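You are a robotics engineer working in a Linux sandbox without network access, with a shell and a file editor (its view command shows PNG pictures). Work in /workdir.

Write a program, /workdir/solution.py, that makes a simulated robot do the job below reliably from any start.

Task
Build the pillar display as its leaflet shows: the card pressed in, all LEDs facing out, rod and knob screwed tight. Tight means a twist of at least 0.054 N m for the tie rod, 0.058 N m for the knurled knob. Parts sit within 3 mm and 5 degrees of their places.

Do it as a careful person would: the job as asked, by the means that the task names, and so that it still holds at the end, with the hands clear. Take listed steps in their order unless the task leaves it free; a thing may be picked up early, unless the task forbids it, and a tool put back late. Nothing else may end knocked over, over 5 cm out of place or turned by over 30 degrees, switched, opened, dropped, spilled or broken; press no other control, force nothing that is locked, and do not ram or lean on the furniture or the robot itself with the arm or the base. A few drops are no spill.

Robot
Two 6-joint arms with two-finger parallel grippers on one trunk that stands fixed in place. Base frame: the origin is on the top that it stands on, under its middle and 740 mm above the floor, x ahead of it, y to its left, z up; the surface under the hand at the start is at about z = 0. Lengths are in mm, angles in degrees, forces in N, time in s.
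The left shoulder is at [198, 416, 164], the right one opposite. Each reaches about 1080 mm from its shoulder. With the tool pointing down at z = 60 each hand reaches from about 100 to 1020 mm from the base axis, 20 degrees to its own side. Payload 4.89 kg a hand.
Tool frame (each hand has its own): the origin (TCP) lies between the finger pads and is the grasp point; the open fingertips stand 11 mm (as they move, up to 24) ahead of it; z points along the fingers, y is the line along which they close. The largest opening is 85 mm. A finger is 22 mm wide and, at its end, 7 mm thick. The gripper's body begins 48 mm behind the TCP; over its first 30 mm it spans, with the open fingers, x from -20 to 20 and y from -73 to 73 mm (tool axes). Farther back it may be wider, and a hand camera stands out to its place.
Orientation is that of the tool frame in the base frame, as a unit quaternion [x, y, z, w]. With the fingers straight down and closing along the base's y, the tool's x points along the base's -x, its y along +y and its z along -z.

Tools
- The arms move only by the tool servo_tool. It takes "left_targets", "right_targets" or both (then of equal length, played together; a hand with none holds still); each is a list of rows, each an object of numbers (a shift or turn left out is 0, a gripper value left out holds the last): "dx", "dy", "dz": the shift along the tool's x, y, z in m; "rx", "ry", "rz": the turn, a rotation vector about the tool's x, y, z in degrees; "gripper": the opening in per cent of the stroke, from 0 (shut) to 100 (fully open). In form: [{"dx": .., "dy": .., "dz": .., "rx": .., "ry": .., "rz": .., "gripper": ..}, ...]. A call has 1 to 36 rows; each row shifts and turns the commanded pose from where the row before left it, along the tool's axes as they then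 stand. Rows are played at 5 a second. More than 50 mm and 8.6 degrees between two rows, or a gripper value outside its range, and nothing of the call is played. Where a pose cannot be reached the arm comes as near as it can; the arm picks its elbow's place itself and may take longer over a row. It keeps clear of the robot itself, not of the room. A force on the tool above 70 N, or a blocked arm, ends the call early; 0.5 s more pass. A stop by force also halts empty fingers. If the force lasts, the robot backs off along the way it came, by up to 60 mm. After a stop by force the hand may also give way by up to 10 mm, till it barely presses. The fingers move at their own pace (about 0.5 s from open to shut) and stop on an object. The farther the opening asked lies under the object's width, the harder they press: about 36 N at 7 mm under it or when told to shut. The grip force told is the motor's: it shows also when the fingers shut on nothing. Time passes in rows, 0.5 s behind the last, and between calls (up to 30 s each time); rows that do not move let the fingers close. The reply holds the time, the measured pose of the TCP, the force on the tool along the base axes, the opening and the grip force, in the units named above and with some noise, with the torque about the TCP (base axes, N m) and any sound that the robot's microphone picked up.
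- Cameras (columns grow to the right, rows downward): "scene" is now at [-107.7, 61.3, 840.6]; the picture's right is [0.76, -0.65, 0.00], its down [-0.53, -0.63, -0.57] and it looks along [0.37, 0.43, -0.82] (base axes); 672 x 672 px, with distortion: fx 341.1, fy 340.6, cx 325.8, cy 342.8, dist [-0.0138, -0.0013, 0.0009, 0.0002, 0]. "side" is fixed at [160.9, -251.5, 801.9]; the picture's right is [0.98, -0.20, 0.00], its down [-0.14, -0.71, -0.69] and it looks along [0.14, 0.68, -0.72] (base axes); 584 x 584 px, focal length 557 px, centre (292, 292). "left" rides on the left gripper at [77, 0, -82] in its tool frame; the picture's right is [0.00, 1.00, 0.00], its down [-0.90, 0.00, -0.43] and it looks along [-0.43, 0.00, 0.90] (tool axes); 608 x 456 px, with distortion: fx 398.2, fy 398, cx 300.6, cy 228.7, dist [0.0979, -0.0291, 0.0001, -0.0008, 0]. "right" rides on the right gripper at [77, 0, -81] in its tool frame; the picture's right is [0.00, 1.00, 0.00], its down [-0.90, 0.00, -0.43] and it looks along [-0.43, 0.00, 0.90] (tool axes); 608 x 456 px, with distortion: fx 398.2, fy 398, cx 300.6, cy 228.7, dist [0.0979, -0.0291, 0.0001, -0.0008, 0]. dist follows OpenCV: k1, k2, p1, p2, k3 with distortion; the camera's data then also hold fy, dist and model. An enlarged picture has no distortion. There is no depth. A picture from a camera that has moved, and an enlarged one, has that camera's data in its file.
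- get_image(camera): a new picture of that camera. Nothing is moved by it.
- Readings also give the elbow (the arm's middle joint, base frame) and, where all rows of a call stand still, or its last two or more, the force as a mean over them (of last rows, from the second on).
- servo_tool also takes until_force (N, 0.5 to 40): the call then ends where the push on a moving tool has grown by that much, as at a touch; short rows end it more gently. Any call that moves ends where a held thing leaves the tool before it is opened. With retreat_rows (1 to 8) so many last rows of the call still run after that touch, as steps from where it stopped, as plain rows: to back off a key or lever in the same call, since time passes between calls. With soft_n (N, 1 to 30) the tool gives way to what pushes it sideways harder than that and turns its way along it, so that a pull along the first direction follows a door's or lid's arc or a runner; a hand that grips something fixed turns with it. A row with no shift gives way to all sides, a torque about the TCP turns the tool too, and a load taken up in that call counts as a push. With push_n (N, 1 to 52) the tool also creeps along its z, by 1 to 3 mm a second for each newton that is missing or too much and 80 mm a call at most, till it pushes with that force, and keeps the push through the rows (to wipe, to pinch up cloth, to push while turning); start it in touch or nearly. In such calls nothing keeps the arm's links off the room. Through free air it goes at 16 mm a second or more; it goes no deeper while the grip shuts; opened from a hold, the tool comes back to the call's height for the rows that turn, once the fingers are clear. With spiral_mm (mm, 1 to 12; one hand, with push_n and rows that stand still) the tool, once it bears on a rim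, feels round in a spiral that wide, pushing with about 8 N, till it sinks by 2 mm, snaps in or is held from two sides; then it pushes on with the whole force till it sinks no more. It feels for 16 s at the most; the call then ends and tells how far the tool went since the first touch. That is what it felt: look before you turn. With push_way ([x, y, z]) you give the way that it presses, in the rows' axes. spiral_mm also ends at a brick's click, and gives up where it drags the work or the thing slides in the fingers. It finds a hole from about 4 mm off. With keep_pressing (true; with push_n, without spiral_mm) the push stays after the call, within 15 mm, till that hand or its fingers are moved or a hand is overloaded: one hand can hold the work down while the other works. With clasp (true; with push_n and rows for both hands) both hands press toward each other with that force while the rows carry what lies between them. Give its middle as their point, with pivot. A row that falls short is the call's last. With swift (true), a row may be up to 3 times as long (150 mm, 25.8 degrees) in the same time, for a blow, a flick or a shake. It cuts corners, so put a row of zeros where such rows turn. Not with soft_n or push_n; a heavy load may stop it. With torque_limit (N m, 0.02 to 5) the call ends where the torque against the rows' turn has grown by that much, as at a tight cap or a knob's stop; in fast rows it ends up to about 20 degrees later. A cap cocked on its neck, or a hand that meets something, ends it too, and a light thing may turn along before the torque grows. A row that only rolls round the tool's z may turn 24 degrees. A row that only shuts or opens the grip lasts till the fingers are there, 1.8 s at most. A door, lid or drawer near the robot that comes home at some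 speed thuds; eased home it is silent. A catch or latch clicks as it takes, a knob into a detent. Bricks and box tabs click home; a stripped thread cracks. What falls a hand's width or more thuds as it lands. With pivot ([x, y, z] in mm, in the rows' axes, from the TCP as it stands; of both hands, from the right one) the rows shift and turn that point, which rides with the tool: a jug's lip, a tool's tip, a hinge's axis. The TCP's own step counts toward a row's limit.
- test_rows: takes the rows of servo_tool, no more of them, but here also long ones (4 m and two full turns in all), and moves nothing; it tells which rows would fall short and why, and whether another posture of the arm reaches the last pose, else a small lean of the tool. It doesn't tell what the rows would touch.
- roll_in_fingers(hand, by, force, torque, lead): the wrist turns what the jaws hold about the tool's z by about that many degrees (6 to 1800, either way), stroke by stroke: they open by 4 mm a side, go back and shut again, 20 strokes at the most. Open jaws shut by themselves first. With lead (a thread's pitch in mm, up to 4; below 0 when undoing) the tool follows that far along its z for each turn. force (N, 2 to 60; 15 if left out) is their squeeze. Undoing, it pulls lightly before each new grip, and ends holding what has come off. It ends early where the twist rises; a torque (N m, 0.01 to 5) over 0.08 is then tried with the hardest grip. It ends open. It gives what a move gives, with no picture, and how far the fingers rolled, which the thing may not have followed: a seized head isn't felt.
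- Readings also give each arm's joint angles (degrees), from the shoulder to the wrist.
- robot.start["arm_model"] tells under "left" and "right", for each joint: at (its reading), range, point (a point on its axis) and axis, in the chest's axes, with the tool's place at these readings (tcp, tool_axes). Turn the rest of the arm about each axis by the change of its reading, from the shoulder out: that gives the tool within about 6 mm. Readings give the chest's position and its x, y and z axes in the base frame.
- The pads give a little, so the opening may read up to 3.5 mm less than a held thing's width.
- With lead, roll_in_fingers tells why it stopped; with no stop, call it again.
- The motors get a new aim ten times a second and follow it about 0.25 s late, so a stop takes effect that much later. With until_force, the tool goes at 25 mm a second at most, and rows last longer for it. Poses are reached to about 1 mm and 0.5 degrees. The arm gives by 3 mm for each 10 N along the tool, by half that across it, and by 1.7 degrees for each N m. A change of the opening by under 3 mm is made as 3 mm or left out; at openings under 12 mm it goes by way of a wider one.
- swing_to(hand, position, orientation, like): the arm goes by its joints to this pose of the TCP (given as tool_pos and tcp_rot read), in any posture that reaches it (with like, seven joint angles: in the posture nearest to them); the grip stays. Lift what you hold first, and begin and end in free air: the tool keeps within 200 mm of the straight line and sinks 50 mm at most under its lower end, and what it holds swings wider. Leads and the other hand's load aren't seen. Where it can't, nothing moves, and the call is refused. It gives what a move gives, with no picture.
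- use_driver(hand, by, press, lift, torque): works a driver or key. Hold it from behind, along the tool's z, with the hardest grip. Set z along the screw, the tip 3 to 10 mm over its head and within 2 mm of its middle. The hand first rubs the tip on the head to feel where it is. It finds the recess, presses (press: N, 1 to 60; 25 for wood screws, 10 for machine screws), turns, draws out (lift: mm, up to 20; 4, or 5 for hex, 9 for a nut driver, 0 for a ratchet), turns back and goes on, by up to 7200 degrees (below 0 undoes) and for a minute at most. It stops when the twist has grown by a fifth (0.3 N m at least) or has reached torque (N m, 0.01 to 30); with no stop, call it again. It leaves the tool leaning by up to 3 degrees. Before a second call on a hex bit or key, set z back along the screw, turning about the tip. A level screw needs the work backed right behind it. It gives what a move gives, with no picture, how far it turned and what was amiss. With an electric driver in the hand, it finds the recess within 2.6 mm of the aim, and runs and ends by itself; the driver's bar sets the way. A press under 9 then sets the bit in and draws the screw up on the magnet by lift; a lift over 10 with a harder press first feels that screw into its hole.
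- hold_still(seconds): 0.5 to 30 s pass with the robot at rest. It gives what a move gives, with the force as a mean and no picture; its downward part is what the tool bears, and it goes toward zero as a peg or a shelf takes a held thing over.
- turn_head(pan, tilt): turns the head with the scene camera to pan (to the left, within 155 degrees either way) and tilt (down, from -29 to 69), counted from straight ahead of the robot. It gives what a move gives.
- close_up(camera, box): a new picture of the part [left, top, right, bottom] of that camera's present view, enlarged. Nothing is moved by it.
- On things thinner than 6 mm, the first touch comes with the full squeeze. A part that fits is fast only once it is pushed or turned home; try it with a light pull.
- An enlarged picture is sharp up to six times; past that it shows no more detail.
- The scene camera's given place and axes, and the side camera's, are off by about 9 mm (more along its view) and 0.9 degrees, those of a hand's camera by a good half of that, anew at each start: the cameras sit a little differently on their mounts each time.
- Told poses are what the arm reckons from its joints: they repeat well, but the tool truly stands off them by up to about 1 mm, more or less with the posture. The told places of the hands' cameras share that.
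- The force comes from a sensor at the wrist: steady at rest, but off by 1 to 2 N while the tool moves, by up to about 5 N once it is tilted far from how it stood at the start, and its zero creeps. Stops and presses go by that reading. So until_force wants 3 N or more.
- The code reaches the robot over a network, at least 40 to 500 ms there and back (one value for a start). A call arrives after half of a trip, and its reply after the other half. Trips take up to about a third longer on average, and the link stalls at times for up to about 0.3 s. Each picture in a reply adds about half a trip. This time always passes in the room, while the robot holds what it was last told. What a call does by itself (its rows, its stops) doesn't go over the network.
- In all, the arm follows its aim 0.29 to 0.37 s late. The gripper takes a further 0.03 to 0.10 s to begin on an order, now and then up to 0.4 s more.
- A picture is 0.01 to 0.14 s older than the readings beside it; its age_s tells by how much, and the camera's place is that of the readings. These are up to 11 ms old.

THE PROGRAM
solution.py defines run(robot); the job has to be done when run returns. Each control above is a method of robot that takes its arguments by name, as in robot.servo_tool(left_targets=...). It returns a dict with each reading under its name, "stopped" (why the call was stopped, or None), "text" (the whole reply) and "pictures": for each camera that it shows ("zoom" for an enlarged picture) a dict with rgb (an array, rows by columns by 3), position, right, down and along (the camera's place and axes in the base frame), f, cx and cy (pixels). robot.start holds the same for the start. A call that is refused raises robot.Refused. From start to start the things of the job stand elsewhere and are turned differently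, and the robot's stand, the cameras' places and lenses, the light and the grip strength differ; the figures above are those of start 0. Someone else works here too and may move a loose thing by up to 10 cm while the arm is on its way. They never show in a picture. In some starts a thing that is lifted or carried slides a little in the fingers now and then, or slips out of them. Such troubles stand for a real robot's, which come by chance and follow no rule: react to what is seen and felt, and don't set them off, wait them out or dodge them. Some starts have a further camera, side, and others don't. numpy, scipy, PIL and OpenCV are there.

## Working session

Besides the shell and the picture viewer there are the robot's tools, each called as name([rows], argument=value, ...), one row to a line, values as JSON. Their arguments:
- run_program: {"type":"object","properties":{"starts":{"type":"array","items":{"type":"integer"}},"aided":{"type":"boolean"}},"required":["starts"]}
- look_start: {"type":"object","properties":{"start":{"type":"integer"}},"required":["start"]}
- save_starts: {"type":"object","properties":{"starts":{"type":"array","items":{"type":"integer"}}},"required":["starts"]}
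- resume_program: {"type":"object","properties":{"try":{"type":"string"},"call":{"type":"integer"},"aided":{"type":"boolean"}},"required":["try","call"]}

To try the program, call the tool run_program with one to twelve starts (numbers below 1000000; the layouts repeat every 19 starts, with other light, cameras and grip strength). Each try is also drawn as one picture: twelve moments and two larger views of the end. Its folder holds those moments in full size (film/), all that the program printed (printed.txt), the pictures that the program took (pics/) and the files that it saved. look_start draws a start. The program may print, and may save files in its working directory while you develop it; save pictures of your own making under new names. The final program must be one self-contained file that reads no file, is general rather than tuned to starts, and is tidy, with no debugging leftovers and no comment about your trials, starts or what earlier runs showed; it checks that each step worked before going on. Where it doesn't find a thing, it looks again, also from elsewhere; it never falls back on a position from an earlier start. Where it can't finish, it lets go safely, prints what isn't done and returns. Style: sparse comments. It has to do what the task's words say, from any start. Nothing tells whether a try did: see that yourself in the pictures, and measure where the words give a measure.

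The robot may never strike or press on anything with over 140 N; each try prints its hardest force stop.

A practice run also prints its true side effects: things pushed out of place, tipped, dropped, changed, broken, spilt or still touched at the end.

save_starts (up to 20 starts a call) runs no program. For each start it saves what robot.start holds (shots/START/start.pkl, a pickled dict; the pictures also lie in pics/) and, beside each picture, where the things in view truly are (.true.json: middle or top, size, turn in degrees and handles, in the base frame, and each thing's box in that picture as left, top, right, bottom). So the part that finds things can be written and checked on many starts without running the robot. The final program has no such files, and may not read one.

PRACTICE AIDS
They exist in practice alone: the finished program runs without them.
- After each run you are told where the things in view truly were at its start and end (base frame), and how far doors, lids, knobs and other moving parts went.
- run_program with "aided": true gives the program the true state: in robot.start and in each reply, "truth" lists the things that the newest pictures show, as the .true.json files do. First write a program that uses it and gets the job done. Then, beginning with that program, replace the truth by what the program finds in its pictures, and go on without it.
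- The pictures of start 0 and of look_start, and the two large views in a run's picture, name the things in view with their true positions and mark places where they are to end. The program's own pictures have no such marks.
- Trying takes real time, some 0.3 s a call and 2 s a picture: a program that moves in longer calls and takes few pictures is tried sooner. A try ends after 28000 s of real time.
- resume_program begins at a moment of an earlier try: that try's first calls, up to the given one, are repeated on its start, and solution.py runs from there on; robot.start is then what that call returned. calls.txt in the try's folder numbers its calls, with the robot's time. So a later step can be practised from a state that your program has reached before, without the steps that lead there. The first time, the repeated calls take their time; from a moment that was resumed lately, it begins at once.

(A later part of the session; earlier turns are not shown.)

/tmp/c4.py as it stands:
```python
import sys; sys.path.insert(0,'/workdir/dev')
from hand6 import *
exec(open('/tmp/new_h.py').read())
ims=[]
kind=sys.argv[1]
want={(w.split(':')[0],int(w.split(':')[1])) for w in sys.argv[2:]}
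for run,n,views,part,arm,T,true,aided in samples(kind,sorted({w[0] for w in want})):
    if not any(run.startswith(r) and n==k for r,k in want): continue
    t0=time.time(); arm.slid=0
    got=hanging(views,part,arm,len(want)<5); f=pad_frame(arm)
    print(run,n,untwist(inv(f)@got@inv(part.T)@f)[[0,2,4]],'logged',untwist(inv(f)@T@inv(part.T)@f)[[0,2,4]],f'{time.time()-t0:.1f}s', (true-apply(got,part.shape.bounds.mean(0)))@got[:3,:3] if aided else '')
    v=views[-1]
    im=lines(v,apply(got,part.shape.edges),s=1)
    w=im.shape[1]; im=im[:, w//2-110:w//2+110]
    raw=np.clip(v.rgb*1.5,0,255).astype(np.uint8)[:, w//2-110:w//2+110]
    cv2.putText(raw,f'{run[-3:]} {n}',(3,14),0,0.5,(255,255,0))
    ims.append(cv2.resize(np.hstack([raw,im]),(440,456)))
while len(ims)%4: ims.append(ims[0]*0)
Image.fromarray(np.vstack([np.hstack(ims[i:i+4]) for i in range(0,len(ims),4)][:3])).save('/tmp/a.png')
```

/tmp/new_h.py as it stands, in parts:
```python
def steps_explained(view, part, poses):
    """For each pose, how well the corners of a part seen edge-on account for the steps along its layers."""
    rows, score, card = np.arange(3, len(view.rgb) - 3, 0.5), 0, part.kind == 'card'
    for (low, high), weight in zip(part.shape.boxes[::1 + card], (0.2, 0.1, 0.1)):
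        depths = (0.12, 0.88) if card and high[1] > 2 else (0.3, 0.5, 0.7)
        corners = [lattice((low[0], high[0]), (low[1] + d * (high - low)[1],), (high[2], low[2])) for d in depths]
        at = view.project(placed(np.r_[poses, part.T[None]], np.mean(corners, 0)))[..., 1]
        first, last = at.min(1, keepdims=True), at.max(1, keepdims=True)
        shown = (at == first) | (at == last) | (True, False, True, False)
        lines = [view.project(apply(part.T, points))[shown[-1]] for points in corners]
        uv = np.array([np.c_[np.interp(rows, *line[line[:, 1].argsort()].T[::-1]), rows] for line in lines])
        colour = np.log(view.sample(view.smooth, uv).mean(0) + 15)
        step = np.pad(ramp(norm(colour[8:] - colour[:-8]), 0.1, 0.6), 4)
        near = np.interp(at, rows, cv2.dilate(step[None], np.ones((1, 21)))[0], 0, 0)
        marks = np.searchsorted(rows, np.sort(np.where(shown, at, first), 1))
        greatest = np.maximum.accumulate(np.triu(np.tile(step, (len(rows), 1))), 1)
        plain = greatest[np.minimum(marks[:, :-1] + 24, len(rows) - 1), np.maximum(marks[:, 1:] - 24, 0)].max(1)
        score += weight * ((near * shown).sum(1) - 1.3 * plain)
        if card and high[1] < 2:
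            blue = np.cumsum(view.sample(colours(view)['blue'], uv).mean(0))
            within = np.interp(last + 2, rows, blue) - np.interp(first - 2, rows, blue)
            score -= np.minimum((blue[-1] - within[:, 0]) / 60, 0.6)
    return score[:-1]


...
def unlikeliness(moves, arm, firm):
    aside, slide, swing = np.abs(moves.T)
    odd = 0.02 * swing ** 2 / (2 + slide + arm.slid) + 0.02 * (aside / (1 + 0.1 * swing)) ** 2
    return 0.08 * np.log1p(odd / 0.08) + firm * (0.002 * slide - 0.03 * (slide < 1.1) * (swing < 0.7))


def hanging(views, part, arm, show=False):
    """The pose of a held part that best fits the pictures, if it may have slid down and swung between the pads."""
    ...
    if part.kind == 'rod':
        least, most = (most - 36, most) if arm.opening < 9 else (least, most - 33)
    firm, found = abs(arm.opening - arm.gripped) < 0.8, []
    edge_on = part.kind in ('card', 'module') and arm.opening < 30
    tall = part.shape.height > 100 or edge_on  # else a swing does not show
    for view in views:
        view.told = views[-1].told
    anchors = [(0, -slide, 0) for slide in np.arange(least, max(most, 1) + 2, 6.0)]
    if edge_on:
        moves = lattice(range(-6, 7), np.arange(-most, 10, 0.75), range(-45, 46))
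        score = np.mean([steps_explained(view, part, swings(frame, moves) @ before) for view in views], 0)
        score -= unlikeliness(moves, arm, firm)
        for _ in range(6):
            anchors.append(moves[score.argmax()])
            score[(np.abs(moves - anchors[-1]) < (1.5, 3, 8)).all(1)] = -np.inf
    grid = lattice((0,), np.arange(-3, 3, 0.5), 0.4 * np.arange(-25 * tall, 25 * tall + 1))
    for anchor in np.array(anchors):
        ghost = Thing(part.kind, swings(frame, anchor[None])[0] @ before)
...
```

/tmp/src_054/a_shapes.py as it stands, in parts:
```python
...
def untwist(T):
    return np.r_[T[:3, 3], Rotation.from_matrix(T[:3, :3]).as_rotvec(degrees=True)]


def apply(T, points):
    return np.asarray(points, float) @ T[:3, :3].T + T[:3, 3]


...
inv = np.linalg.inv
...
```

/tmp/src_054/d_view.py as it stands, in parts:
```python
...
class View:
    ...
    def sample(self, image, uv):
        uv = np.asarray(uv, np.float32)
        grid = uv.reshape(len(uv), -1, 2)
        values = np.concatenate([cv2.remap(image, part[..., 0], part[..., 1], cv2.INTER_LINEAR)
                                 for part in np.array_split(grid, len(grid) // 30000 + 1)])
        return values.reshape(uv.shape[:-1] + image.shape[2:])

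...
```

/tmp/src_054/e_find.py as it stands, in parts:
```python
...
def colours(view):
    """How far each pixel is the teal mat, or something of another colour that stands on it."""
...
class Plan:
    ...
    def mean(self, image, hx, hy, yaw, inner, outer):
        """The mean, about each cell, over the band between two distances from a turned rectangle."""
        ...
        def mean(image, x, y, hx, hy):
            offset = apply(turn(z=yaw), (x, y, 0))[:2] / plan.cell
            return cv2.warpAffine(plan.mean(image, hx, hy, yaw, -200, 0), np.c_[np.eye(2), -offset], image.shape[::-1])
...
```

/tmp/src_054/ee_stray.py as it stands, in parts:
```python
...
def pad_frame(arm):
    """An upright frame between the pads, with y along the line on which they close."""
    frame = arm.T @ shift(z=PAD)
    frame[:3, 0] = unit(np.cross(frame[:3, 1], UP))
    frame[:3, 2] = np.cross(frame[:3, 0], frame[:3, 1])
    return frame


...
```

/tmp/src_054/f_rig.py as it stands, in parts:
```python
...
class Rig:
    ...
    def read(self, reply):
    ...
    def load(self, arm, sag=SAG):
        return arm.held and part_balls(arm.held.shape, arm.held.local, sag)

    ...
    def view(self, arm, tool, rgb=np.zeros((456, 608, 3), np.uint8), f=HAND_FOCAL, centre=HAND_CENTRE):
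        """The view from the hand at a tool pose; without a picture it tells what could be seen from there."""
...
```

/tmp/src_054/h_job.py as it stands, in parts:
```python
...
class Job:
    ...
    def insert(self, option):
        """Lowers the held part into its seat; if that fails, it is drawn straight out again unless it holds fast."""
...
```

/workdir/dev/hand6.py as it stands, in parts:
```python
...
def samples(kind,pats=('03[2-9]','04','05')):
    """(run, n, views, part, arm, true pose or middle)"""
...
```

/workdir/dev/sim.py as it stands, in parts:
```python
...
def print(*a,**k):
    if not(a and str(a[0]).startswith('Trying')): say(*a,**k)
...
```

View /tmp/a.png

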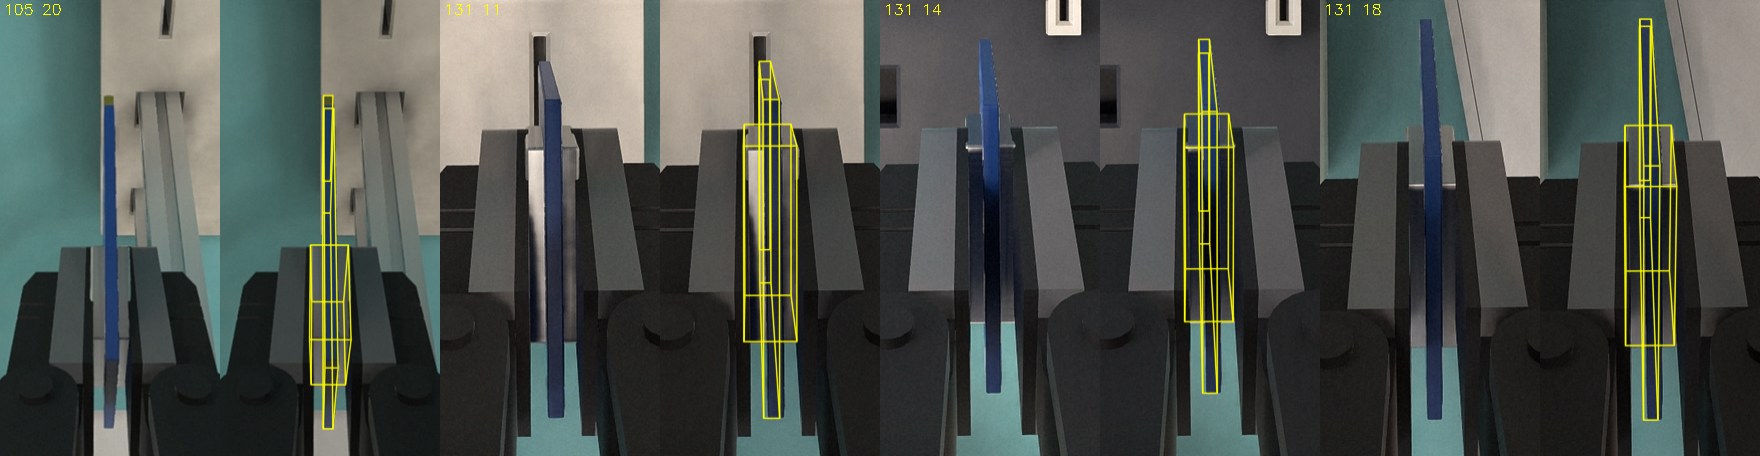

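```bash
cd /workdir; export OMP_NUM_THREADS=1 OPENBLAS_NUM_THREADS=1; sed -i 's|0.02 \* (aside / (1 + 0.1 \* swing)) \*\* 2|0.08 * (aside / (1 + 0.1 * swing)) ** 2|' /tmp/new_h.py; cat > /tmp/c5.py <<'E'
import sys; sys.path.insert(0,'/workdir/dev')
from hand6 import *
old_h=hanging; old_s=steps_explained
exec(open('/tmp/new_h.py').read())
kind=sys.argv[1]; pats=sys.argv[2].split(',') if len(sys.argv)>2 else ('03[2-9]','04','05')
N=0; E=[]; t0=time.time()
for run,n,views,part,arm,T,true,aided in samples(kind,pats):
    arm.slid=0
    got=hanging(views,part,arm); f=pad_frame(arm); N+=1
    mid=part.shape.bounds.mean(0)
    e=(true-apply(got,mid))@got[:3,:3]; eo=(true-apply(T,mid))@T[:3,:3]
    if aided: E.append(np.r_[e,eo])
    d=untwist(inv(f)@got@inv(T)@f)[[0,2,4]]
    if np.abs(d).max()>1.5: print(run,n,len(views),untwist(inv(f)@got@inv(part.T)@f)[[0,2,4]],'logged',untwist(inv(f)@T@inv(part.T)@f)[[0,2,4]], f'err {e[[0,2]]} was {eo[[0,2]]}' if aided else '',flush=True)
print(kind,N,len(E),f'{(time.time()-t0)/N:.2f}s',np.sqrt(np.mean(np.square(E),0)) if E else '')
E
(timeout 560 python3 /tmp/c5.py card > /tmp/o1.txt 2>&1 &  timeout 560 python3 /tmp/c5.py module '03[4-9],040' > /tmp/o2.txt 2>&1; wait); cat /tmp/o1.txt /tmp/o2.txt
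```

```text
034_start45 10 1 [ -0.1  -12.43   1.63] logged [  0.28 -12.98  -0.19] err [-0.51  0.01] was [-1.4  0.6]
034_start51 17 1 [ -0.1 -12.7  -2.9] logged [ -0.15 -13.1    0.09] err [0.54 0.45] was [1.4 0.9]
036_start56 10 1 [-0.02 -0.03  0.19] logged [ 0.01  0.98 -1.97] err [-0.95  0.44] was [-0.3 -0.6]
037_start56 16 1 [ 0.07 -0.26 -0.04] logged [ 0.18  0.62 -1.81] err [-0.82  0.82] was [-0.2 -0.1]
038_start71 20 1 [ 1.92 -1.45 -9.1 ] logged [ 0.02 -4.48  0.03] err [-5.36  3.02] was [-1.3  5.3]
038_start71 21 2 [ 1.89 -1.41 -9.21] logged [ 0.01 -4.65  0.08] err [-6.01  2.22] was [-1.8  4.6]
043_start58 30 1 [ 0.   -3.11 -0.  ] logged [  0.47 -10.92  -2.93] err [ 0.19 -0.26] was [ 0.2 -0.7]
043_start58 31 2 [ 0.   -2.13  0.  ] logged [-0.37  0.29  3.99] err [ 0.1  -0.44] was [0.1 0.7]
043_start58 40 1 [ 0.   -0.17  0.  ] logged [-0.43  1.1   4.98] err [-0.7  -0.07] was [-0.7 -0.2]
043_start58 41 2 [ 0.   -0.17  0.  ] logged [-0.52  1.14  5.13] err [-0.6  -0.04] was [-0.6 -0.2]
043_start71 26 1 [-0.   -0.16  0.  ] logged [0.08 0.45 1.93] err [-0.1  -0.02] was [-0.1 -0.2]
043_start71 27 2 [-0.   -0.19 -0.  ] logged [0.3  0.56 2.25] err [-0.6   0.06] was [-0.6 -0.2]
043_start78 20 1 [ 0.    0.16 -0.  ] logged [ 0.1  -0.57  2.46] err [-0.2  -0.34] was [-0.2 -0. ]
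043_start78 21 2 [-0.    0.17 -0.  ] logged [ 0.17 -0.66  2.4 ] err [-0.2  -0.66] was [-0.2 -0.4]
050_start105 19 1 [-1.78  2.63  7.54] logged [0.5  2.45 5.34] 
050_start105 20 2 [-1.71  2.57  7.57] logged [ 0.25 -0.16  0.7 ] 
050_start105 25 1 [ 5.15 10.3  24.71] logged [-0.25  5.09 -2.51] 
050_start105 26 2 [ 6.03  9.59 20.55] logged [-0.4   5.24 -2.62] 
050_start105 28 1 [ 5.86  3.19 22.83] logged [-0.03 -1.2   0.08] 
050_start105 31 1 [  5.07   6.45 -16.86] logged [-0.29  5.34 -3.72] 
050_start105 32 2 [  6.06   5.74 -16.67] logged [-0.    3.43  1.45] 
050_start105 38 2 [  3.95  10.64 -22.8 ] logged [-0.14  6.24  1.08] 
050_start105 40 1 [0.04 7.05 9.86] logged [0.24 4.32 1.94] 
050_start105 41 2 [-0.02  6.95 10.32] logged [0.24 4.32 1.94] 
050_start105 44 1 [ 6.07  7.34 37.03] logged [ 0.05 -1.28 -2.78] 
050_start105 45 2 [ 6.18  7.71 35.82] logged [ 0.13 -2.11 -0.53] 
052_start116 10 1 [-0.09  0.25  0.3 ] logged [ 0.08  1.04 -1.42] 
052_start116 13 1 [-0.07 -0.24  0.2 ] logged [ 0.19  0.6  -1.56] 
052_start120 17 2 [ 0.32 -0.75  1.98] logged [ 0.39 -0.55 -0.29] 
052_start120 20 1 [-1.03  0.66  3.79] logged [0.08 1.03 1.84] 
052_start120 21 2 [-0.99  0.64  3.8 ] logged [0.28 0.87 1.94] 
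054_start130 15 1 [-0.06 -0.47  1.8 ] logged [-0.04 -0.04 -0.25] 
054_start131 13 1 [ 0.18 -8.05  5.76] logged [-0.03 -6.88  0.47] 
054_start131 14 2 [ 0.88 -9.83  6.63] logged [-0.32 -6.36  1.24] 
054_start131 17 1 [ 3.01 -1.71 15.85] logged [ 0.06  1.32 -1.09] 
054_start131 18 2 [ 3.99 -3.29 17.27] logged [ 0.23  1.06 -0.7 ] 
054_start131 21 1 [ 3.07 -2.88 20.48] logged [ 0.07 -0.24 -0.48] 
054_start131 24 1 [ 4.81 -5.44 22.41] logged [-0.08  0.71 -0.4 ] 
054_start131 27 1 [ 4.92 -5.6  24.38] logged [-0.27  1.16  0.43] 
054_start131 30 1 [ 4.99 -5.97 25.46] logged [-0.24  1.06  0.4 ] 
054_start131 33 1 [  4.87 -10.72  28.07] logged [ 0.01 -3.87 -0.41] 
054_start131 34 2 [  4.79 -10.65  28.08] logged [-0.02 -3.89 -0.56] 
054_start131 37 1 [ 5.93 -3.57 32.91] logged [ 0.05 -0.11  0.5 ] 
card 220 115 0.73s [1.09 1.   0.62 0.82 1.39 0.85]
034_start45 55 1 [ -0.41 -15.4    5.34] logged [0.19 0.29 0.46] err [ 0.96 -0.48] was [ -5.  -16.3]
034_start45 68 1 [  0.18 -24.68   5.55] logged [ -0.14 -22.64   0.52] err [0.48 0.18] was [-3.4 -2.1]
034_start45 91 1 [ -0.02 -20.43   2.87] logged [-0.05 -0.79  0.16] err [ 0.32 -0.22] was [ -2.6 -20. ]
034_start45 99 1 [ -4.9  -25.51 -19.79] logged [ -0.21 -22.23  -0.06] err [-9.45  8.47] was [-0.8  5.1]
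034_start47 65 1 [ -0.04 -23.98   1.93] logged [-0.2   0.09  0.34] err [ 1.35 -0.3 ] was [ -0.5 -24.5]
034_start47 73 1 [ -0.28 -15.11  -1.63] logged [  0.25 -14.48  -0.09] err [0.49 0.61] was [1.2 0.1]
034_start47 99 1 [ -0.87 -20.25 -12.36] logged [ 0.07 -9.68 -0.1 ] err [-15.45   9.99] was [-9.7 -2. ]
034_start47 104 1 [  0.25 -14.86  -2.56] logged [-0.    0.54  0.57] err [ 2.71 -3.46] was [  6.2 -18.4]
034_start47 109 1 [ -0.22 -13.19  -6.05] logged [  0.   -10.25   0.24] err [ 0.37 -0.11] was [ 5.5 -2.3]
034_start51 67 1 [  0.05 -18.51   3.35] logged [-0.12 -0.2   0.07] err [ 2.27 -0.74] was [ -1.4 -19.3]
034_start51 83 1 [  0.12 -22.99  -0.86] logged [-0.03  0.38 -0.1 ] err [ 1.53 -1.51] was [  2.8 -24.8]
034_start51 106 1 [ -0.16 -10.39  -3.95] logged [ 0.18 -0.09 -0.4 ] err [ 1.83 -0.75] was [  5.  -10.6]
034_start51 111 1 [ -0.04 -21.63   7.21] logged [-0.01 -0.51  0.16] err [1.53 0.02] was [ -6.5 -21.3]
034_start51 116 1 [  0.03 -16.69   2.78] logged [-0.09 -0.56 -0.23] err [0.91 0.92] was [ -1.9 -15.4]
034_start52 75 1 [-0.14 -9.38 -6.4 ] logged [-0.22  0.04  0.13] err [0.98 0.1 ] was [ 7.3 -8.4]
034_start52 80 1 [ -0.28 -15.59   2.72] logged [ -0.05 -14.34   0.4 ] err [0.52 0.68] was [-1.6 -0.7]
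034_start52 85 1 [ -0.14 -20.7   -6.71] logged [  0.34 -15.72  -0.06] err [ 0.82 -2.38] was [ 6.5 -6.5]
034_start52 93 1 [  0.07 -19.5   -1.92] logged [-0.17 -8.53 -0.2 ] err [0.53 0.5 ] was [  2.5 -10.3]
034_start52 98 1 [ -0.01 -12.55  -4.29] logged [ 0.21 -0.31 -0.54] err [ 0.52 -0.27] was [  4.2 -12.1]
034_start52 103 1 [-0.03 -8.44  5.24] logged [ 0.06 -0.15  0.16] err [ 0.29 -1.67] was [ -4.8 -10.1]
034_start52 126 1 [ -0.31 -23.51   3.28] logged [  0.17 -23.35  -0.05] err [ 0.61 -0.78] was [-2.6 -1.1]
035_start48 79 1 [ 4.98 -8.65 22.47] logged [  0.45 -17.91  -0.89] err [  9.81 -10.93] was [-8.4 -5.6]
035_start48 80 2 [ -0.98 -21.58   8.47] logged [ -1.59 -19.3    4.43] err [ 1.14 -1.23] was [-1.8 -4.2]
035_start48 82 1 [-0.12 -2.46  3.47] logged [ 0.21 -0.27  0.07] err [ 2.5  -1.49] was [-1.8 -4.1]
035_start48 85 1 [ 6.01  9.76 27.04] logged [-0.22  0.1  -0.06] err [26.15 -6.88] was [-4.2 -4.3]
035_start48 87 1 [-0.01 -2.32  9.98] logged [0.01 1.14 0.03] err [ 3.74 -1.56] was [-8.  -5.8]
038_start68 80 1 [-0.15  1.91 -0.52] logged [ 0.03 -0.03 -0.62] err [ 1.35 -2.72] was [ 1.1 -0.8]
040_start68 79 1 [-0.42  1.7  -0.56] logged [-0.04 -0.07 -0.86] err [ 0.73 -2.62] was [ 0.1 -0.9]
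040_start68 80 2 [-0.19  1.47 -0.44] logged [-0.22 -0.11 -0.53] err [ 1.45 -1.36] was [1.4 0.2]
040_start71 119 1 [ 0.02 -0.35  2.1 ] logged [ 0.09 -0.06 -0.4 ] err [ 1.08 -0.95] was [-1.  -0.8]
040_start73 74 1 [0.14 2.31 0.86] logged [0.11 0.34 0.16] err [ 0.46 -1.75] was [-0.1  0.1]
040_start73 82 1 [0.05 2.48 0.64] logged [-0.02  0.6  -0.05] err [ 0.63 -2.95] was [ 0.1 -1.2]
040_start78 78 1 [-0.22  2.89  0.43] logged [-0.22  0.17 -0.47] err [ 0.55 -2.17] was [-0.2  0.4]
040_start78 103 1 [-0.07  1.71  0.53] logged [-0.19  0.05  0.26] err [ 0.11 -2.02] was [-0.  -0.4]
module 166 166 1.21s [2.76 0.61 1.83 2.03 0.61 4.98]
```

```bash
cd /workdir; export OMP_NUM_THREADS=1 OPENBLAS_NUM_THREADS=1; cat > /tmp/c5.py <<'E'
import sys,os; sys.path.insert(0,'/workdir/dev')
from hand6 import *
old_h=hanging
exec(open('/tmp/new_h.py').read().replace('steps_explained','steps2'))
kind=sys.argv[1]; pats=sys.argv[2].split(',') if len(sys.argv)>2 else ('03[2-9]','04','05')
N=0; E=[]; t0=time.time()
for run,n,views,part,arm,T,true,aided in samples(kind,pats):
    arm.slid=0
    c=f'/tmp/oldh_{run}_{n}.npy'
    if not os.path.exists(c): np.save(c,old_h(views,part,arm))
    T=np.load(c)
    got=hanging(views,part,arm); f=pad_frame(arm); N+=1
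    mid=part.shape.bounds.mean(0)
    e=(true-apply(got,mid))@got[:3,:3]; eo=(true-apply(T,mid))@T[:3,:3]
    if aided: E.append(np.r_[e,eo])
    d=untwist(inv(f)@got@inv(T)@f)[[0,2,4]]
    if np.abs(d).max()>1.5 and not (kind=='card' and run[4:] in ('start105','start131')): print(run,n,len(views),untwist(inv(f)@got@inv(part.T)@f)[[0,2,4]],'old',untwist(inv(f)@T@inv(part.T)@f)[[0,2,4]], f'err {e[[0,2]]} was {eo[[0,2]]}' if aided else '',flush=True)
print(kind,N,len(E),f'{(time.time()-t0)/N:.2f}s',np.sqrt(np.mean(np.square(E),0)) if E else '')
E
(timeout 560 python3 /tmp/c5.py card > /tmp/o1.txt 2>&1 &  timeout 560 python3 /tmp/c5.py module '03[4-9],040' > /tmp/o2.txt 2>&1; wait); cat /tmp/o1.txt /tmp/o2.txt
```

```text
034_start51 17 1 [ -0.1 -12.7  -2.9] old [ -0.06 -13.42   0.35] err [0.54 0.45] was [1.36 1.22]
034_start52 18 1 [ 0.03 -9.55  3.8 ] old [ 0.11 -4.02  0.05] err [-0.46  0.27] was [-1.96 -5.17]
034_start52 22 1 [  0.04 -13.3   -3.53] old [  0.59 -15.11  -2.74] err [0.34 0.31] was [-0.05  2.11]
036_start56 10 1 [-0.02 -0.03  0.19] old [ 0.02  0.98 -1.97] err [-0.95  0.44] was [-0.29 -0.6 ]
037_start56 16 1 [ 0.07 -0.26 -0.04] old [ 0.18  0.62 -1.81] err [-0.82  0.82] was [-0.2 -0.1]
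038_start71 20 1 [ 1.92 -1.45 -9.1 ] old [ 0.03 -4.51  0.03] err [-5.36  3.02] was [-1.3   5.33]
038_start71 21 2 [ 1.89 -1.41 -9.21] old [ 0.   -4.66  0.08] err [-6.01  2.22] was [-1.8   4.61]
052_start116 10 1 [-0.09  0.25  0.3 ] old [ 0.09  1.05 -1.43] 
052_start116 13 1 [-0.07 -0.24  0.2 ] old [ 0.18  0.6  -1.56] 
052_start120 16 1 [ 0.22 -0.68  1.97] old [ 0.21 -0.41 -0.39] 
052_start120 17 2 [ 0.32 -0.75  1.98] old [ 0.39 -0.54 -0.29] 
052_start120 20 1 [-1.03  0.66  3.79] old [0.01 1.13 1.67] 
052_start120 21 2 [-0.99  0.64  3.8 ] old [0.28 0.87 1.95] 
054_start130 15 1 [-0.06 -0.47  1.8 ] old [-0.04 -0.05 -0.25] 
card 220 115 1.05s [1.09 1.   0.62 0.84 1.   1.  ]
034_start45 68 1 [  0.18 -24.68   5.55] old [ -1.98 -23.4    4.59] err [0.48 0.18] was [ 1.86 -1.2 ]
034_start45 99 1 [ -4.9  -25.51 -19.79] old [ -0.31 -21.6    0.92] err [-9.45  8.47] was [0.07 4.55]
034_start47 99 1 [ -0.87 -20.25 -12.36] old [  0.25 -28.31  -0.77] err [-15.45   9.99] was [-8.06 16.56]
034_start51 111 1 [ -0.04 -21.63   7.21] old [ -2.18 -19.63   6.69] err [1.53 0.02] was [ 3.27 -2.02]
034_start52 85 1 [ -0.14 -20.7   -6.71] old [  1.87 -22.48  -5.79] err [ 0.82 -2.38] was [-0.44 -0.55]
035_start48 79 1 [ 4.98 -8.65 22.47] old [ -1.5  -19.33   4.37] err [  9.81 -10.93] was [-1.62 -4.  ]
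035_start48 80 2 [ -0.98 -21.58   8.47] old [ -2.66 -20.53   8.2 ] err [ 1.14 -1.23] was [ 2.58 -2.36]
035_start48 85 1 [ 6.01  9.76 27.04] old [-0.08 -1.72  4.97] err [26.15 -6.88] was [ 1.62 -2.  ]
035_start48 87 1 [-0.01 -2.32  9.98] old [-0.1  -1.67  8.41] err [ 3.74 -1.56] was [ 2.09 -2.44]
040_start71 119 1 [ 0.02 -0.35  2.1 ] old [ 0.08 -0.06 -0.4 ] err [ 1.08 -0.95] was [-1.  -0.8]
040_start73 74 1 [0.14 2.31 0.86] old [ 0.02  0.57 -0.24] err [ 0.46 -1.75] was [-0.33 -0.21]
040_start73 82 1 [0.05 2.48 0.64] old [-0.1   0.66 -0.08] err [ 0.63 -2.95] was [ 0.16 -1.27]
module 166 166 2.31s [2.76 0.61 1.83 1.19 0.61 1.81]
```

```bash
cd /workdir; export OMP_NUM_THREADS=1 OPENBLAS_NUM_THREADS=1; python3 /tmp/c4.py card 038_start71:21 052_start120:17 052_start120:21 054_start130:15; cp /tmp/a.png /tmp/b.png; grep -v " spot \| cal \| orient " runs/052_start120/log.txt | grep "card" | cut -c1-140 | head -24;  python3 /tmp/c4.py module 051_start113:78 051_start113:79 035_start48:85 035_start48:79 | grep -v "^    "; python3 -c "
from PIL import Image; import numpy as np
Image.fromarray(np.vstack([np.array(Image.open(f)) for f in ('/tmp/b.png','/tmp/a.png')])).save('/tmp/a.png')"
```

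```text
    [0. 5. 0.] [0.  2.  1.2] 0.48
    [ 0. -1.  0.] [ 0.   1.  -1.6] 0.58
    [ 0. -7.  0.] [ 0.  -4.5  0. ] 0.33
    [  0. -13.   0.] [  0.  -10.5   0.8] 0.13
    [  0. -19.   0.] [  0.  -17.5   6.4] -0.23
    [  0. -25.   0.] [  0.  -22.5   6.4] -0.29
    [  0. -31.   0.] [  0.  -34.   -4.4] -0.14
    [ 1.   -0.57 -2.  ] [ 1.   -0.57 -2.  ] 0.66
    [ 6.   -9.57  7.  ] [ 6.   -9.07  9.4 ] 0.68
    [-1.    2.43 -2.  ] [-1.    2.43 -2.  ] 0.58
    [ 4.   -5.82  7.  ] [ 4.   -6.32  6.2 ] 0.66
    [  0.     2.43 -10.  ] [ 0.    0.43 -0.4 ] 0.40
    [ 2.   -3.57  1.  ] [ 2.   -1.57 -9.  ] 0.97
038_start71 21 [ 1.89 -1.41 -9.21] logged [ 0.01 -4.65  0.08] 1.6s [-6.01  0.18  2.22]
    [0. 5. 0.] [ 0.  2. 10.] 0.50
    [ 0. -1.  0.] [ 0.  -1.   0.4] 1.49
    [ 0. -7.  0.] [ 0.  -4.5 -6.4] 0.25
    [  0. -13.   0.] [  0.  -10.5 -10. ] -0.31
    [  0. -19.   0.] [  0.  -21.5   9.6] -0.32
    [  0. -25.   0.] [  0. -25.  -6.] -0.29
    [  0. -31.   0.] [  0.  -28.5   0.8] -0.59
    [ 0.   -1.18  1.  ] [ 0.   -0.68  1.8 ] 1.50
    [-2.    0.32  0.  ] [-2.    0.82  0.4 ] 1.36
    [ 2.   -1.93  2.  ] [ 2.   -1.93  0.8 ] 1.27
    [-4.    1.82  1.  ] [-4.    1.32  1.4 ] 1.13
    [ 4.   -3.43  3.  ] [ 4.   -3.43  2.6 ] 0.93
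    [-6.    2.57  1.  ] [-6.    2.57  0.6 ] 0.83
052_start120 17 [ 0.32 -0.75  1.98] logged [ 0.39 -0.55 -0.29] 1.5s 
    [0. 5. 0.] [0.  2.  8.8] 0.60
    [ 0. -1.  0.] [0.  0.5 4. ] 1.48
    [ 0. -7.  0.] [ 0.  -4.5 -5.6] 0.21
    [  0. -13.   0.] [  0.  -15.   -4.8] -0.15
    [  0. -19.   0.] [  0.  -19.    6.8] -0.14
    [  0. -25.   0.] [  0.  -22.5 -10. ] -0.46
    [  0. -31.   0.] [  0.  -34.    9.6] -0.55
    [-1.    0.92  3.  ] [-1.    0.92  3.8 ] 1.51
    [ 1.   -0.58  4.  ] [ 1.   -0.58  4.4 ] 1.40
    [-3.    2.42  4.  ] [-3.    2.42  3.2 ] 1.30
    [-5.    3.17  5.  ] [-5.    3.17  3.4 ] 1.09
    [ 3.   -2.08  4.  ] [ 3.   -1.58  4.4 ] 1.16
    [-5.    8.42 22.  ] [-5.    5.42 12.8 ] 0.42
052_start120 21 [-0.99  0.64  3.8 ] logged [0.28 0.87 1.94] 1.5s 
    [0. 5. 0.] [ 0.  2. 10.] 0.44
    [ 0. -1.  0.] [ 0.  -1.   1.6] 1.47
    [ 0. -7.  0.] [ 0.  -4.5 -5.6] 0.21
    [  0. -13.   0.] [  0.  -16.   -5.6] -0.21
    [  0. -19.   0.] [  0.  -19.5   6. ] -0.10
    [  0. -25.   0.] [  0.  -22.5  -0.4] -0.42
    [  0. -31.   0.] [  0.  -34.    8.8] -0.49
    [ 0.   -0.99  1.  ] [ 0.   -0.99  1.8 ] 1.47
    [-2.    0.51  0.  ] [-2.    0.51  1.2 ] 1.43
    [-4.    1.26  3.  ] [-4.    1.26  1.8 ] 1.19
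    [ 2.   -1.74  2.  ] [ 2.   -1.74  1.6 ] 1.26
    [-6.    2.76  2.  ] [-6.    2.76  2.  ] 0.90
    [-2.   -0.99 45.  ] [-2.   -1.49 49.  ] 0.87
054_start130 15 [-0.06 -0.47  1.8 ] logged [-0.04 -0.04 -0.25] 0.8s 
161 choose card left 3.3 base [ 0. 17. 36.] 7 22
174 pin card 0.00 [-0.86  0.45 -0.09  0.11  0.06 -0.25]  n=130 s=0.76 [-0.84  0.41 -0.09  0.11  0.06 -0.25] #13
180 seize card False 7.1 [ 0.03 -0.13 -0.75  0.06 -0.02 -0.15] [-1.54  1.12 -0.96]
183 hand card 1 [-0.56 -0.    1.06  0.    0.58 -0.  ]  n=109 s=0.00 [0. 0. 0. 0. 0. 0.] #14
189 hand card 1 [ 1.4   0.   -0.62  0.   -2.07  0.  ]  n=109 s=0.00 [0. 0. 0. 0. 0. 0.] #16
192 hand card 2 [-0.61  0.   -0.55  0.    0.29 -0.  ]  n=109 s=0.00 [0. 0. 0. 0. 0. 0.] #17
198 over card [0 0] [ 0.57  0.29 11.73 -0.16 -0.03 -0.04]
200 touch card True [ 0.51  0.71  6.23 -0.16 -0.03 -0.04] [-1.2 -0.5  0.3] 
202 card 15 6.0 None [-0.9 -0.3 -1. ]
207 over card [1.8 0. ] [-0.28 -0.34  9.76  0.31  0.33 -0.02]
210 touch card True [ 1.62 -0.04  5.86  0.31  0.33 -0.02] [-0.9 -0.5 -0.3] 
211 card 15 6.0 None [-1.8 -0.2 -0.7]
217 over card [-1.8  0. ] [ 0.43 -0.64  9.42 -0.06 -0.23 -0.06]
219 touch card True [-2.11  0.04  4.82 -0.06 -0.23 -0.06] [-2.   0.4 -0.1] 
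221 card 15 5.1 None [-2.2  0.   0.5]
225 card 24 5.1 None [-0.8  0.   0.4]
230 trouble the card has slid in the fingers
237 hand card 1 [ 1.36 -0.    1.05  0.   -1.84 -0.  ]  n=109 s=0.00 [0. 0. 0. 0. 0. 0.] #20
239 hand card 2 [ 1.24 -0.    0.89  0.   -1.94 -0.  ]  n=108 s=0.00 [0. 0. 0. 0. 0. 0.] #21
245 over card [0 0] [ 0.18  0.27 29.08  0.02  0.12 -0.18]
249 touch card True [-0.61 -0.42  1.81  0.11  0.38  0.12] [ 0.  -0.1 -2.1] 
252 seated card  n=132 s=0.82 [-0.01  0.39 -0.41 -0.    0.29  0.09] #23
273 far card [367. 620.] 0.43 0.43 0.42 #24
297 near card 0.54  #25
035_start48 79 [ 4.98 -8.65 22.47] logged [  0.45 -17.91  -0.89] 1.2s [  9.81   0.24 -10.93]
035_start48 85 [ 6.01  9.76 27.04] logged [-0.22  0.1  -0.06] 0.7s [26.15  1.66 -6.88]
051_start113 78 [  2.96  -2.78 -18.74] logged [ 0.49 -6.08 -4.09] 1.0s 
051_start113 79 [  1.89  -2.15 -18.87] logged [ 0.48 -6.54 -3.04] 1.9s 
```

View /tmp/a.png

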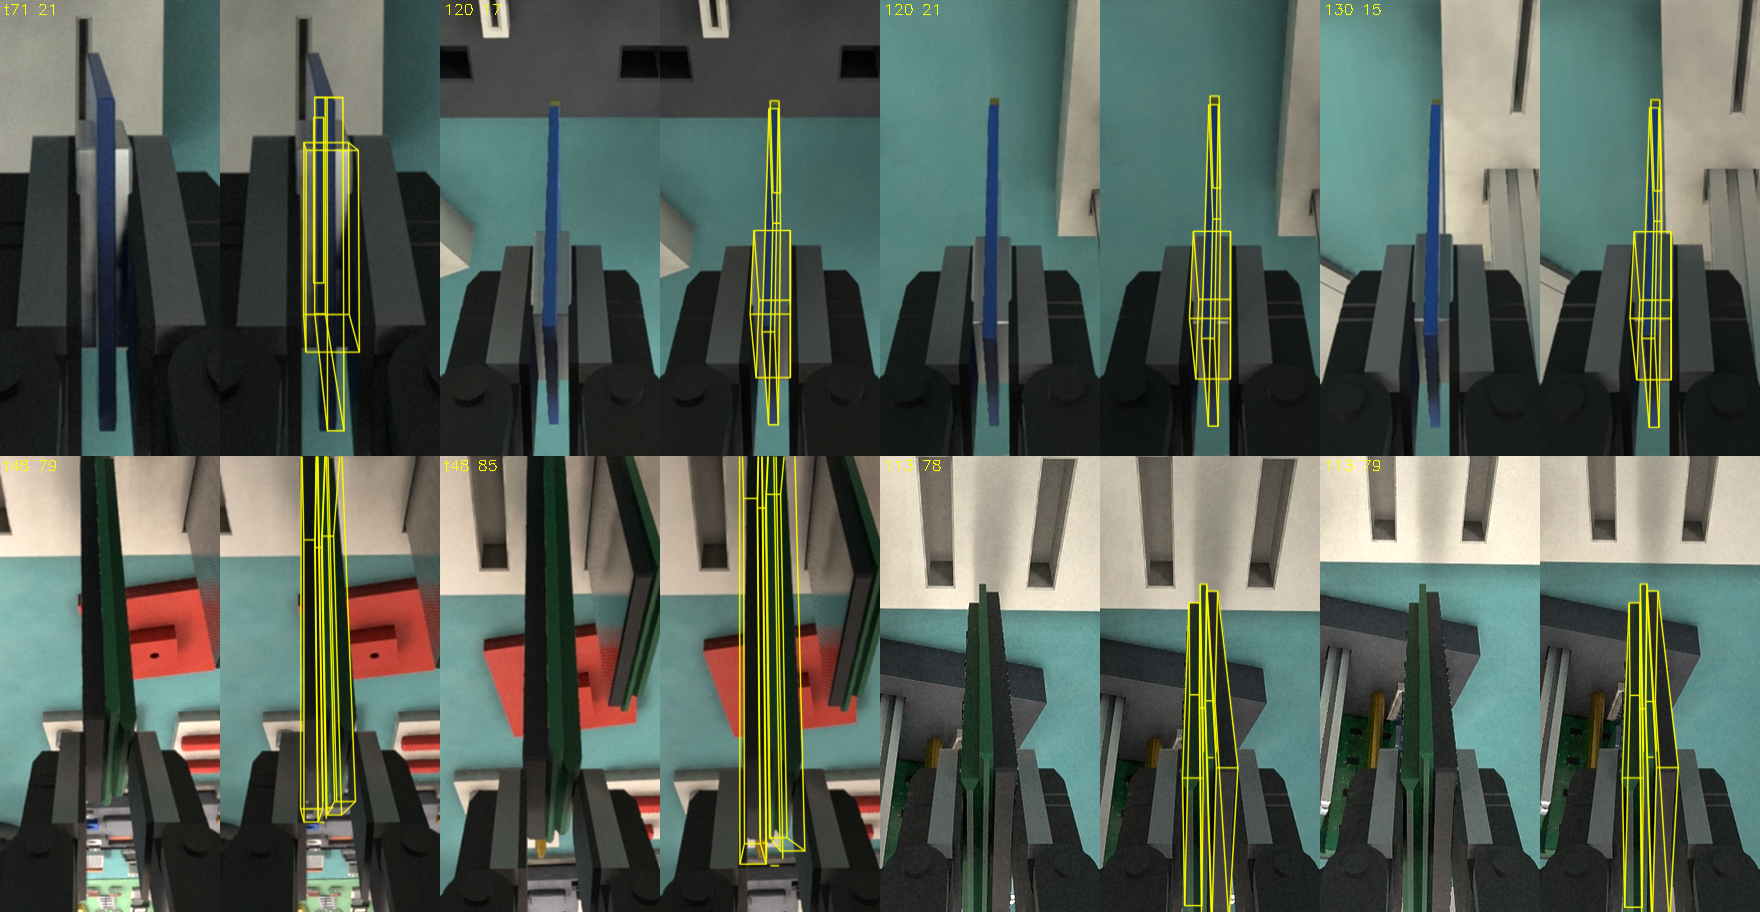

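```bash
cd /workdir; export OMP_NUM_THREADS=1 OPENBLAS_NUM_THREADS=1; grep -v " spot \| cal \| orient " runs/054_start130/log.txt | grep "card" | cut -c1-140 | head -14; grep -n "slid" src/b_arm.py src/f_rig.py
python3 - <<'E'
s=open('/tmp/new_h.py').read()
s=s.replace("""            blue = np.cumsum(view.sample(colours(view)['blue'], uv).mean(0))
""","""            blue = np.cumsum(view.sample(cv2.dilate(colours(view)['blue'], np.ones((1, 21))), uv).mean(0))
""")
s=s.replace("""    return 0.08 * np.log1p(odd / 0.08) + firm * (0.002 * slide - 0.03 * (slide < 1.1) * (swing < 0.7))
""","""    if arm.pressed:
        return 0.08 * np.log1p(odd / 0.08) + 0.002 * slide
    return odd + firm * (0.002 * slide - 0.03 * (slide < 1.1) * (swing < 0.7))
""")
s=s.replace("    if edge_on:\n","    if edge_on and arm.pressed:\n")
open('/tmp/new_h.py','w').write(s)
s=open('/tmp/c5.py').read().replace("arm.slid=0","arm.slid=0; arm.pressed=os.environ.get('P')=='1'")
open('/tmp/c5.py','w').write(s.replace("and not (kind=='card' and run[4:] in ('start105','start131'))","and not (arm.pressed and kind=='card' and run[4:] in ('start105','start131'))"))
E
(timeout 560 python3 /tmp/c5.py card | grep -v "start105 [2-4]\|start131 [23]" > /tmp/o1.txt 2>&1 &  timeout 560 python3 /tmp/c5.py module '03[4-9],040' > /tmp/o2.txt 2>&1; wait); cat /tmp/o1.txt /tmp/o2.txt; P=1 python3 /tmp/c5.py card
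```

```text
117 choose card right 4.0 base [ 0. 17. 36.] 7 22
131 pin card 0.00 [-1.15  1.12 -0.12  0.02  0.08 -0.21]  n=132 s=0.80 [-1.12  1.11 -0.12  0.02  0.08 -0.21] #9
137 seize card False 7.2 [-0.35 -0.29  0.04 -0.03  0.05 -0.18] [ 0.04 -0.27  1.24]
140 hand card 1 [-1.1  -0.    0.65  0.    0.88 -0.  ]  n=110 s=0.00 [0. 0. 0. 0. 0. 0.] #10
148 hand card 1 [-0.14  0.    0.07  0.    0.02 -0.  ]  n=107 s=0.00 [0. 0. 0. 0. 0. 0.] #12
154 over card [0 0] [ 0.03  0.68 11.44  0.13 -0.35  0.05]
156 touch card True [ 0.    0.65  6.51 -0.05  0.38 -0.1 ] [-0.3  0.   1. ] 
158 card 15 6.7 None [-0.9 -0.2  1.2]
163 over card [1.8 0. ] [-0.43  0.63  9.14  0.13 -0.35  0.05]
166 touch card True [ 1.54  0.34  6.25  0.18 -0.25 -0.06] [-0.7  0.   1. ] 
167 card 15 6.5 None [-0.7  0.1  0.9]
172 over card [-1.8  0. ] [-0.03 -0.66  9.8  -0.25  0.28  0.1 ]
175 touch card True [-1.8  -0.19  5.4  -0.09  0.3   0.07] [-0.5  0.2  0.9] 
176 card 15 5.6 None [-0.9  0.   1.1]
src/b_arm.py:6:SAG = 24.0  # how far a part may slide in the fingers and still be held
src/b_arm.py:41:    """A part held at pose T in the tool frame as balls, with the room that it takes if it slides down."""
src/b_arm.py:67:        self.held, self.gripped, self.slid = None, 0.0, 0.0
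034_start51 17 1 [ -0.12 -12.63  -3.  ] old [ -0.06 -13.42   0.35] err [0.53 0.38] was [1.36 1.22]
034_start52 18 1 [ 0.1  -9.79  3.9 ] old [ 0.11 -4.02  0.05] err [-0.5   0.51] was [-1.96 -5.17]
034_start52 22 1 [ -0.03 -13.01  -3.72] old [  0.59 -15.11  -2.74] err [0.37 0.03] was [-0.05  2.11]
036_start56 10 1 [-0.03 -0.03  0.19] old [ 0.02  0.98 -1.97] err [-0.95  0.44] was [-0.29 -0.6 ]
037_start56 16 1 [ 0.07 -0.26 -0.04] old [ 0.18  0.62 -1.81] err [-0.82  0.82] was [-0.2 -0.1]
038_start71 21 2 [-0.08  1.02 -1.8 ] old [ 0.   -4.66  0.08] err [-2.25 -0.99] was [-1.8   4.61]
043_start78 22 1 [ 0.35 -5.53  1.1 ] old [-0.17 -3.29 -0.48] err [-0.4 -0.9] was [-0.4 -0.6]
043_start78 23 2 [ 0.15 -4.75  2.85] old [-0.01 -3.83 -1.98] err [ 0.29 -0.01] was [ 0.3 -0.6]
052_start116 10 1 [-0.18  0.39  0.11] old [ 0.09  1.05 -1.43] 
052_start116 13 1 [-0.07 -0.28  0.25] old [ 0.18  0.6  -1.56] 
052_start120 20 1 [-0.18  0.25  3.66] old [0.01 1.13 1.67] 
052_start120 21 2 [-0.17  0.25  3.7 ] old [0.28 0.87 1.95] 
054_start130 15 1 [-0.04 -0.48  1.72] old [-0.04 -0.05 -0.25] 
054_start131 13 1 [ 0.18 -8.05  5.76] old [-0.03 -6.88  0.47] 
054_start131 14 2 [ 0.25 -8.11  5.62] old [-0.31 -6.36  1.24] 
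054_start131 17 1 [-0.25  3.47 10.37] old [ 0.15  1.2  -0.72] 
054_start131 18 2 [-0.4   3.88 10.87] old [ 0.21  1.1  -0.69] 
card 220 115 0.30s [0.82 1.   0.73 0.84 1.   1.  ]
034_start45 68 1 [  0.09 -24.63   5.51] old [ -1.98 -23.4    4.59] err [0.54 0.12] was [ 1.86 -1.2 ]
034_start51 111 1 [ -0.06 -21.56   7.11] old [ -2.18 -19.63   6.69] err [ 1.47 -0.06] was [ 3.27 -2.02]
034_start52 85 1 [ -0.13 -20.71  -6.7 ] old [  1.87 -22.48  -5.79] err [ 0.82 -2.37] was [-0.44 -0.55]
035_start48 80 2 [ -0.1  -22.46   9.21] old [ -2.66 -20.53   8.2 ] err [ 0.85 -0.22] was [ 2.58 -2.36]
035_start48 85 1 [-0.05 -5.85  2.64] old [-0.08 -1.72  4.97] err [-1.35  1.84] was [ 1.62 -2.  ]
module 166 166 0.48s [1.14 0.61 1.77 1.19 0.61 1.81]
034_start51 17 1 [ -0.1 -12.7  -2.9] old [ -0.06 -13.42   0.35] err [0.54 0.45] was [1.36 1.22]
034_start52 18 1 [ 0.05 -9.61  3.85] old [ 0.11 -4.02  0.05] err [-0.46  0.33] was [-1.96 -5.17]
034_start52 22 1 [  0.04 -13.3   -3.53] old [  0.59 -15.11  -2.74] err [0.34 0.31] was [-0.05  2.11]
036_start56 10 1 [-0.02 -0.03  0.19] old [ 0.02  0.98 -1.97] err [-0.95  0.44] was [-0.29 -0.6 ]
037_start56 16 1 [ 0.07 -0.26 -0.04] old [ 0.18  0.62 -1.81] err [-0.82  0.82] was [-0.2 -0.1]
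038_start71 20 1 [ 5.74 -8.82  8.14] old [ 0.03 -4.51  0.03] err [-6.02  8.63] was [-1.3   5.33]
038_start71 21 2 [ 1.51 -1.9   2.93] old [ 0.   -4.66  0.08] err [-2.57  1.67] was [-1.8   4.61]
043_start78 23 2 [ 0.08 -4.62  2.95] old [-0.01 -3.83 -1.98] err [0.29 0.08] was [ 0.3 -0.6]
052_start116 10 1 [-0.11  0.29  0.24] old [ 0.09  1.05 -1.43] 
052_start116 13 1 [-0.03  0.41  0.99] old [ 0.18  0.6  -1.56] 
052_start120 14 1 [0.17 0.49 1.61] old [ 0.1   1.06 -0.57] 
052_start120 16 1 [ 0.22 -0.68  1.97] old [ 0.21 -0.41 -0.39] 
052_start120 17 2 [ 0.32 -0.75  1.98] old [ 0.39 -0.54 -0.29] 
052_start120 20 1 [-1.03  0.66  3.79] old [0.01 1.13 1.67] 
052_start120 21 2 [-0.99  0.64  3.8 ] old [0.28 0.87 1.95] 
054_start130 15 1 [-0.04 -0.48  1.72] old [-0.04 -0.05 -0.25] 
054_start132 10 1 [-0.11  0.34  0.98] old [ 0.3  0.7 -0.7] 
054_start132 12 1 [-0.09 -0.39  1.99] old [ 0.3  -0.   -0.36] 
card 220 115 0.83s [0.98 1.01 0.98 0.84 1.   1.  ]
```

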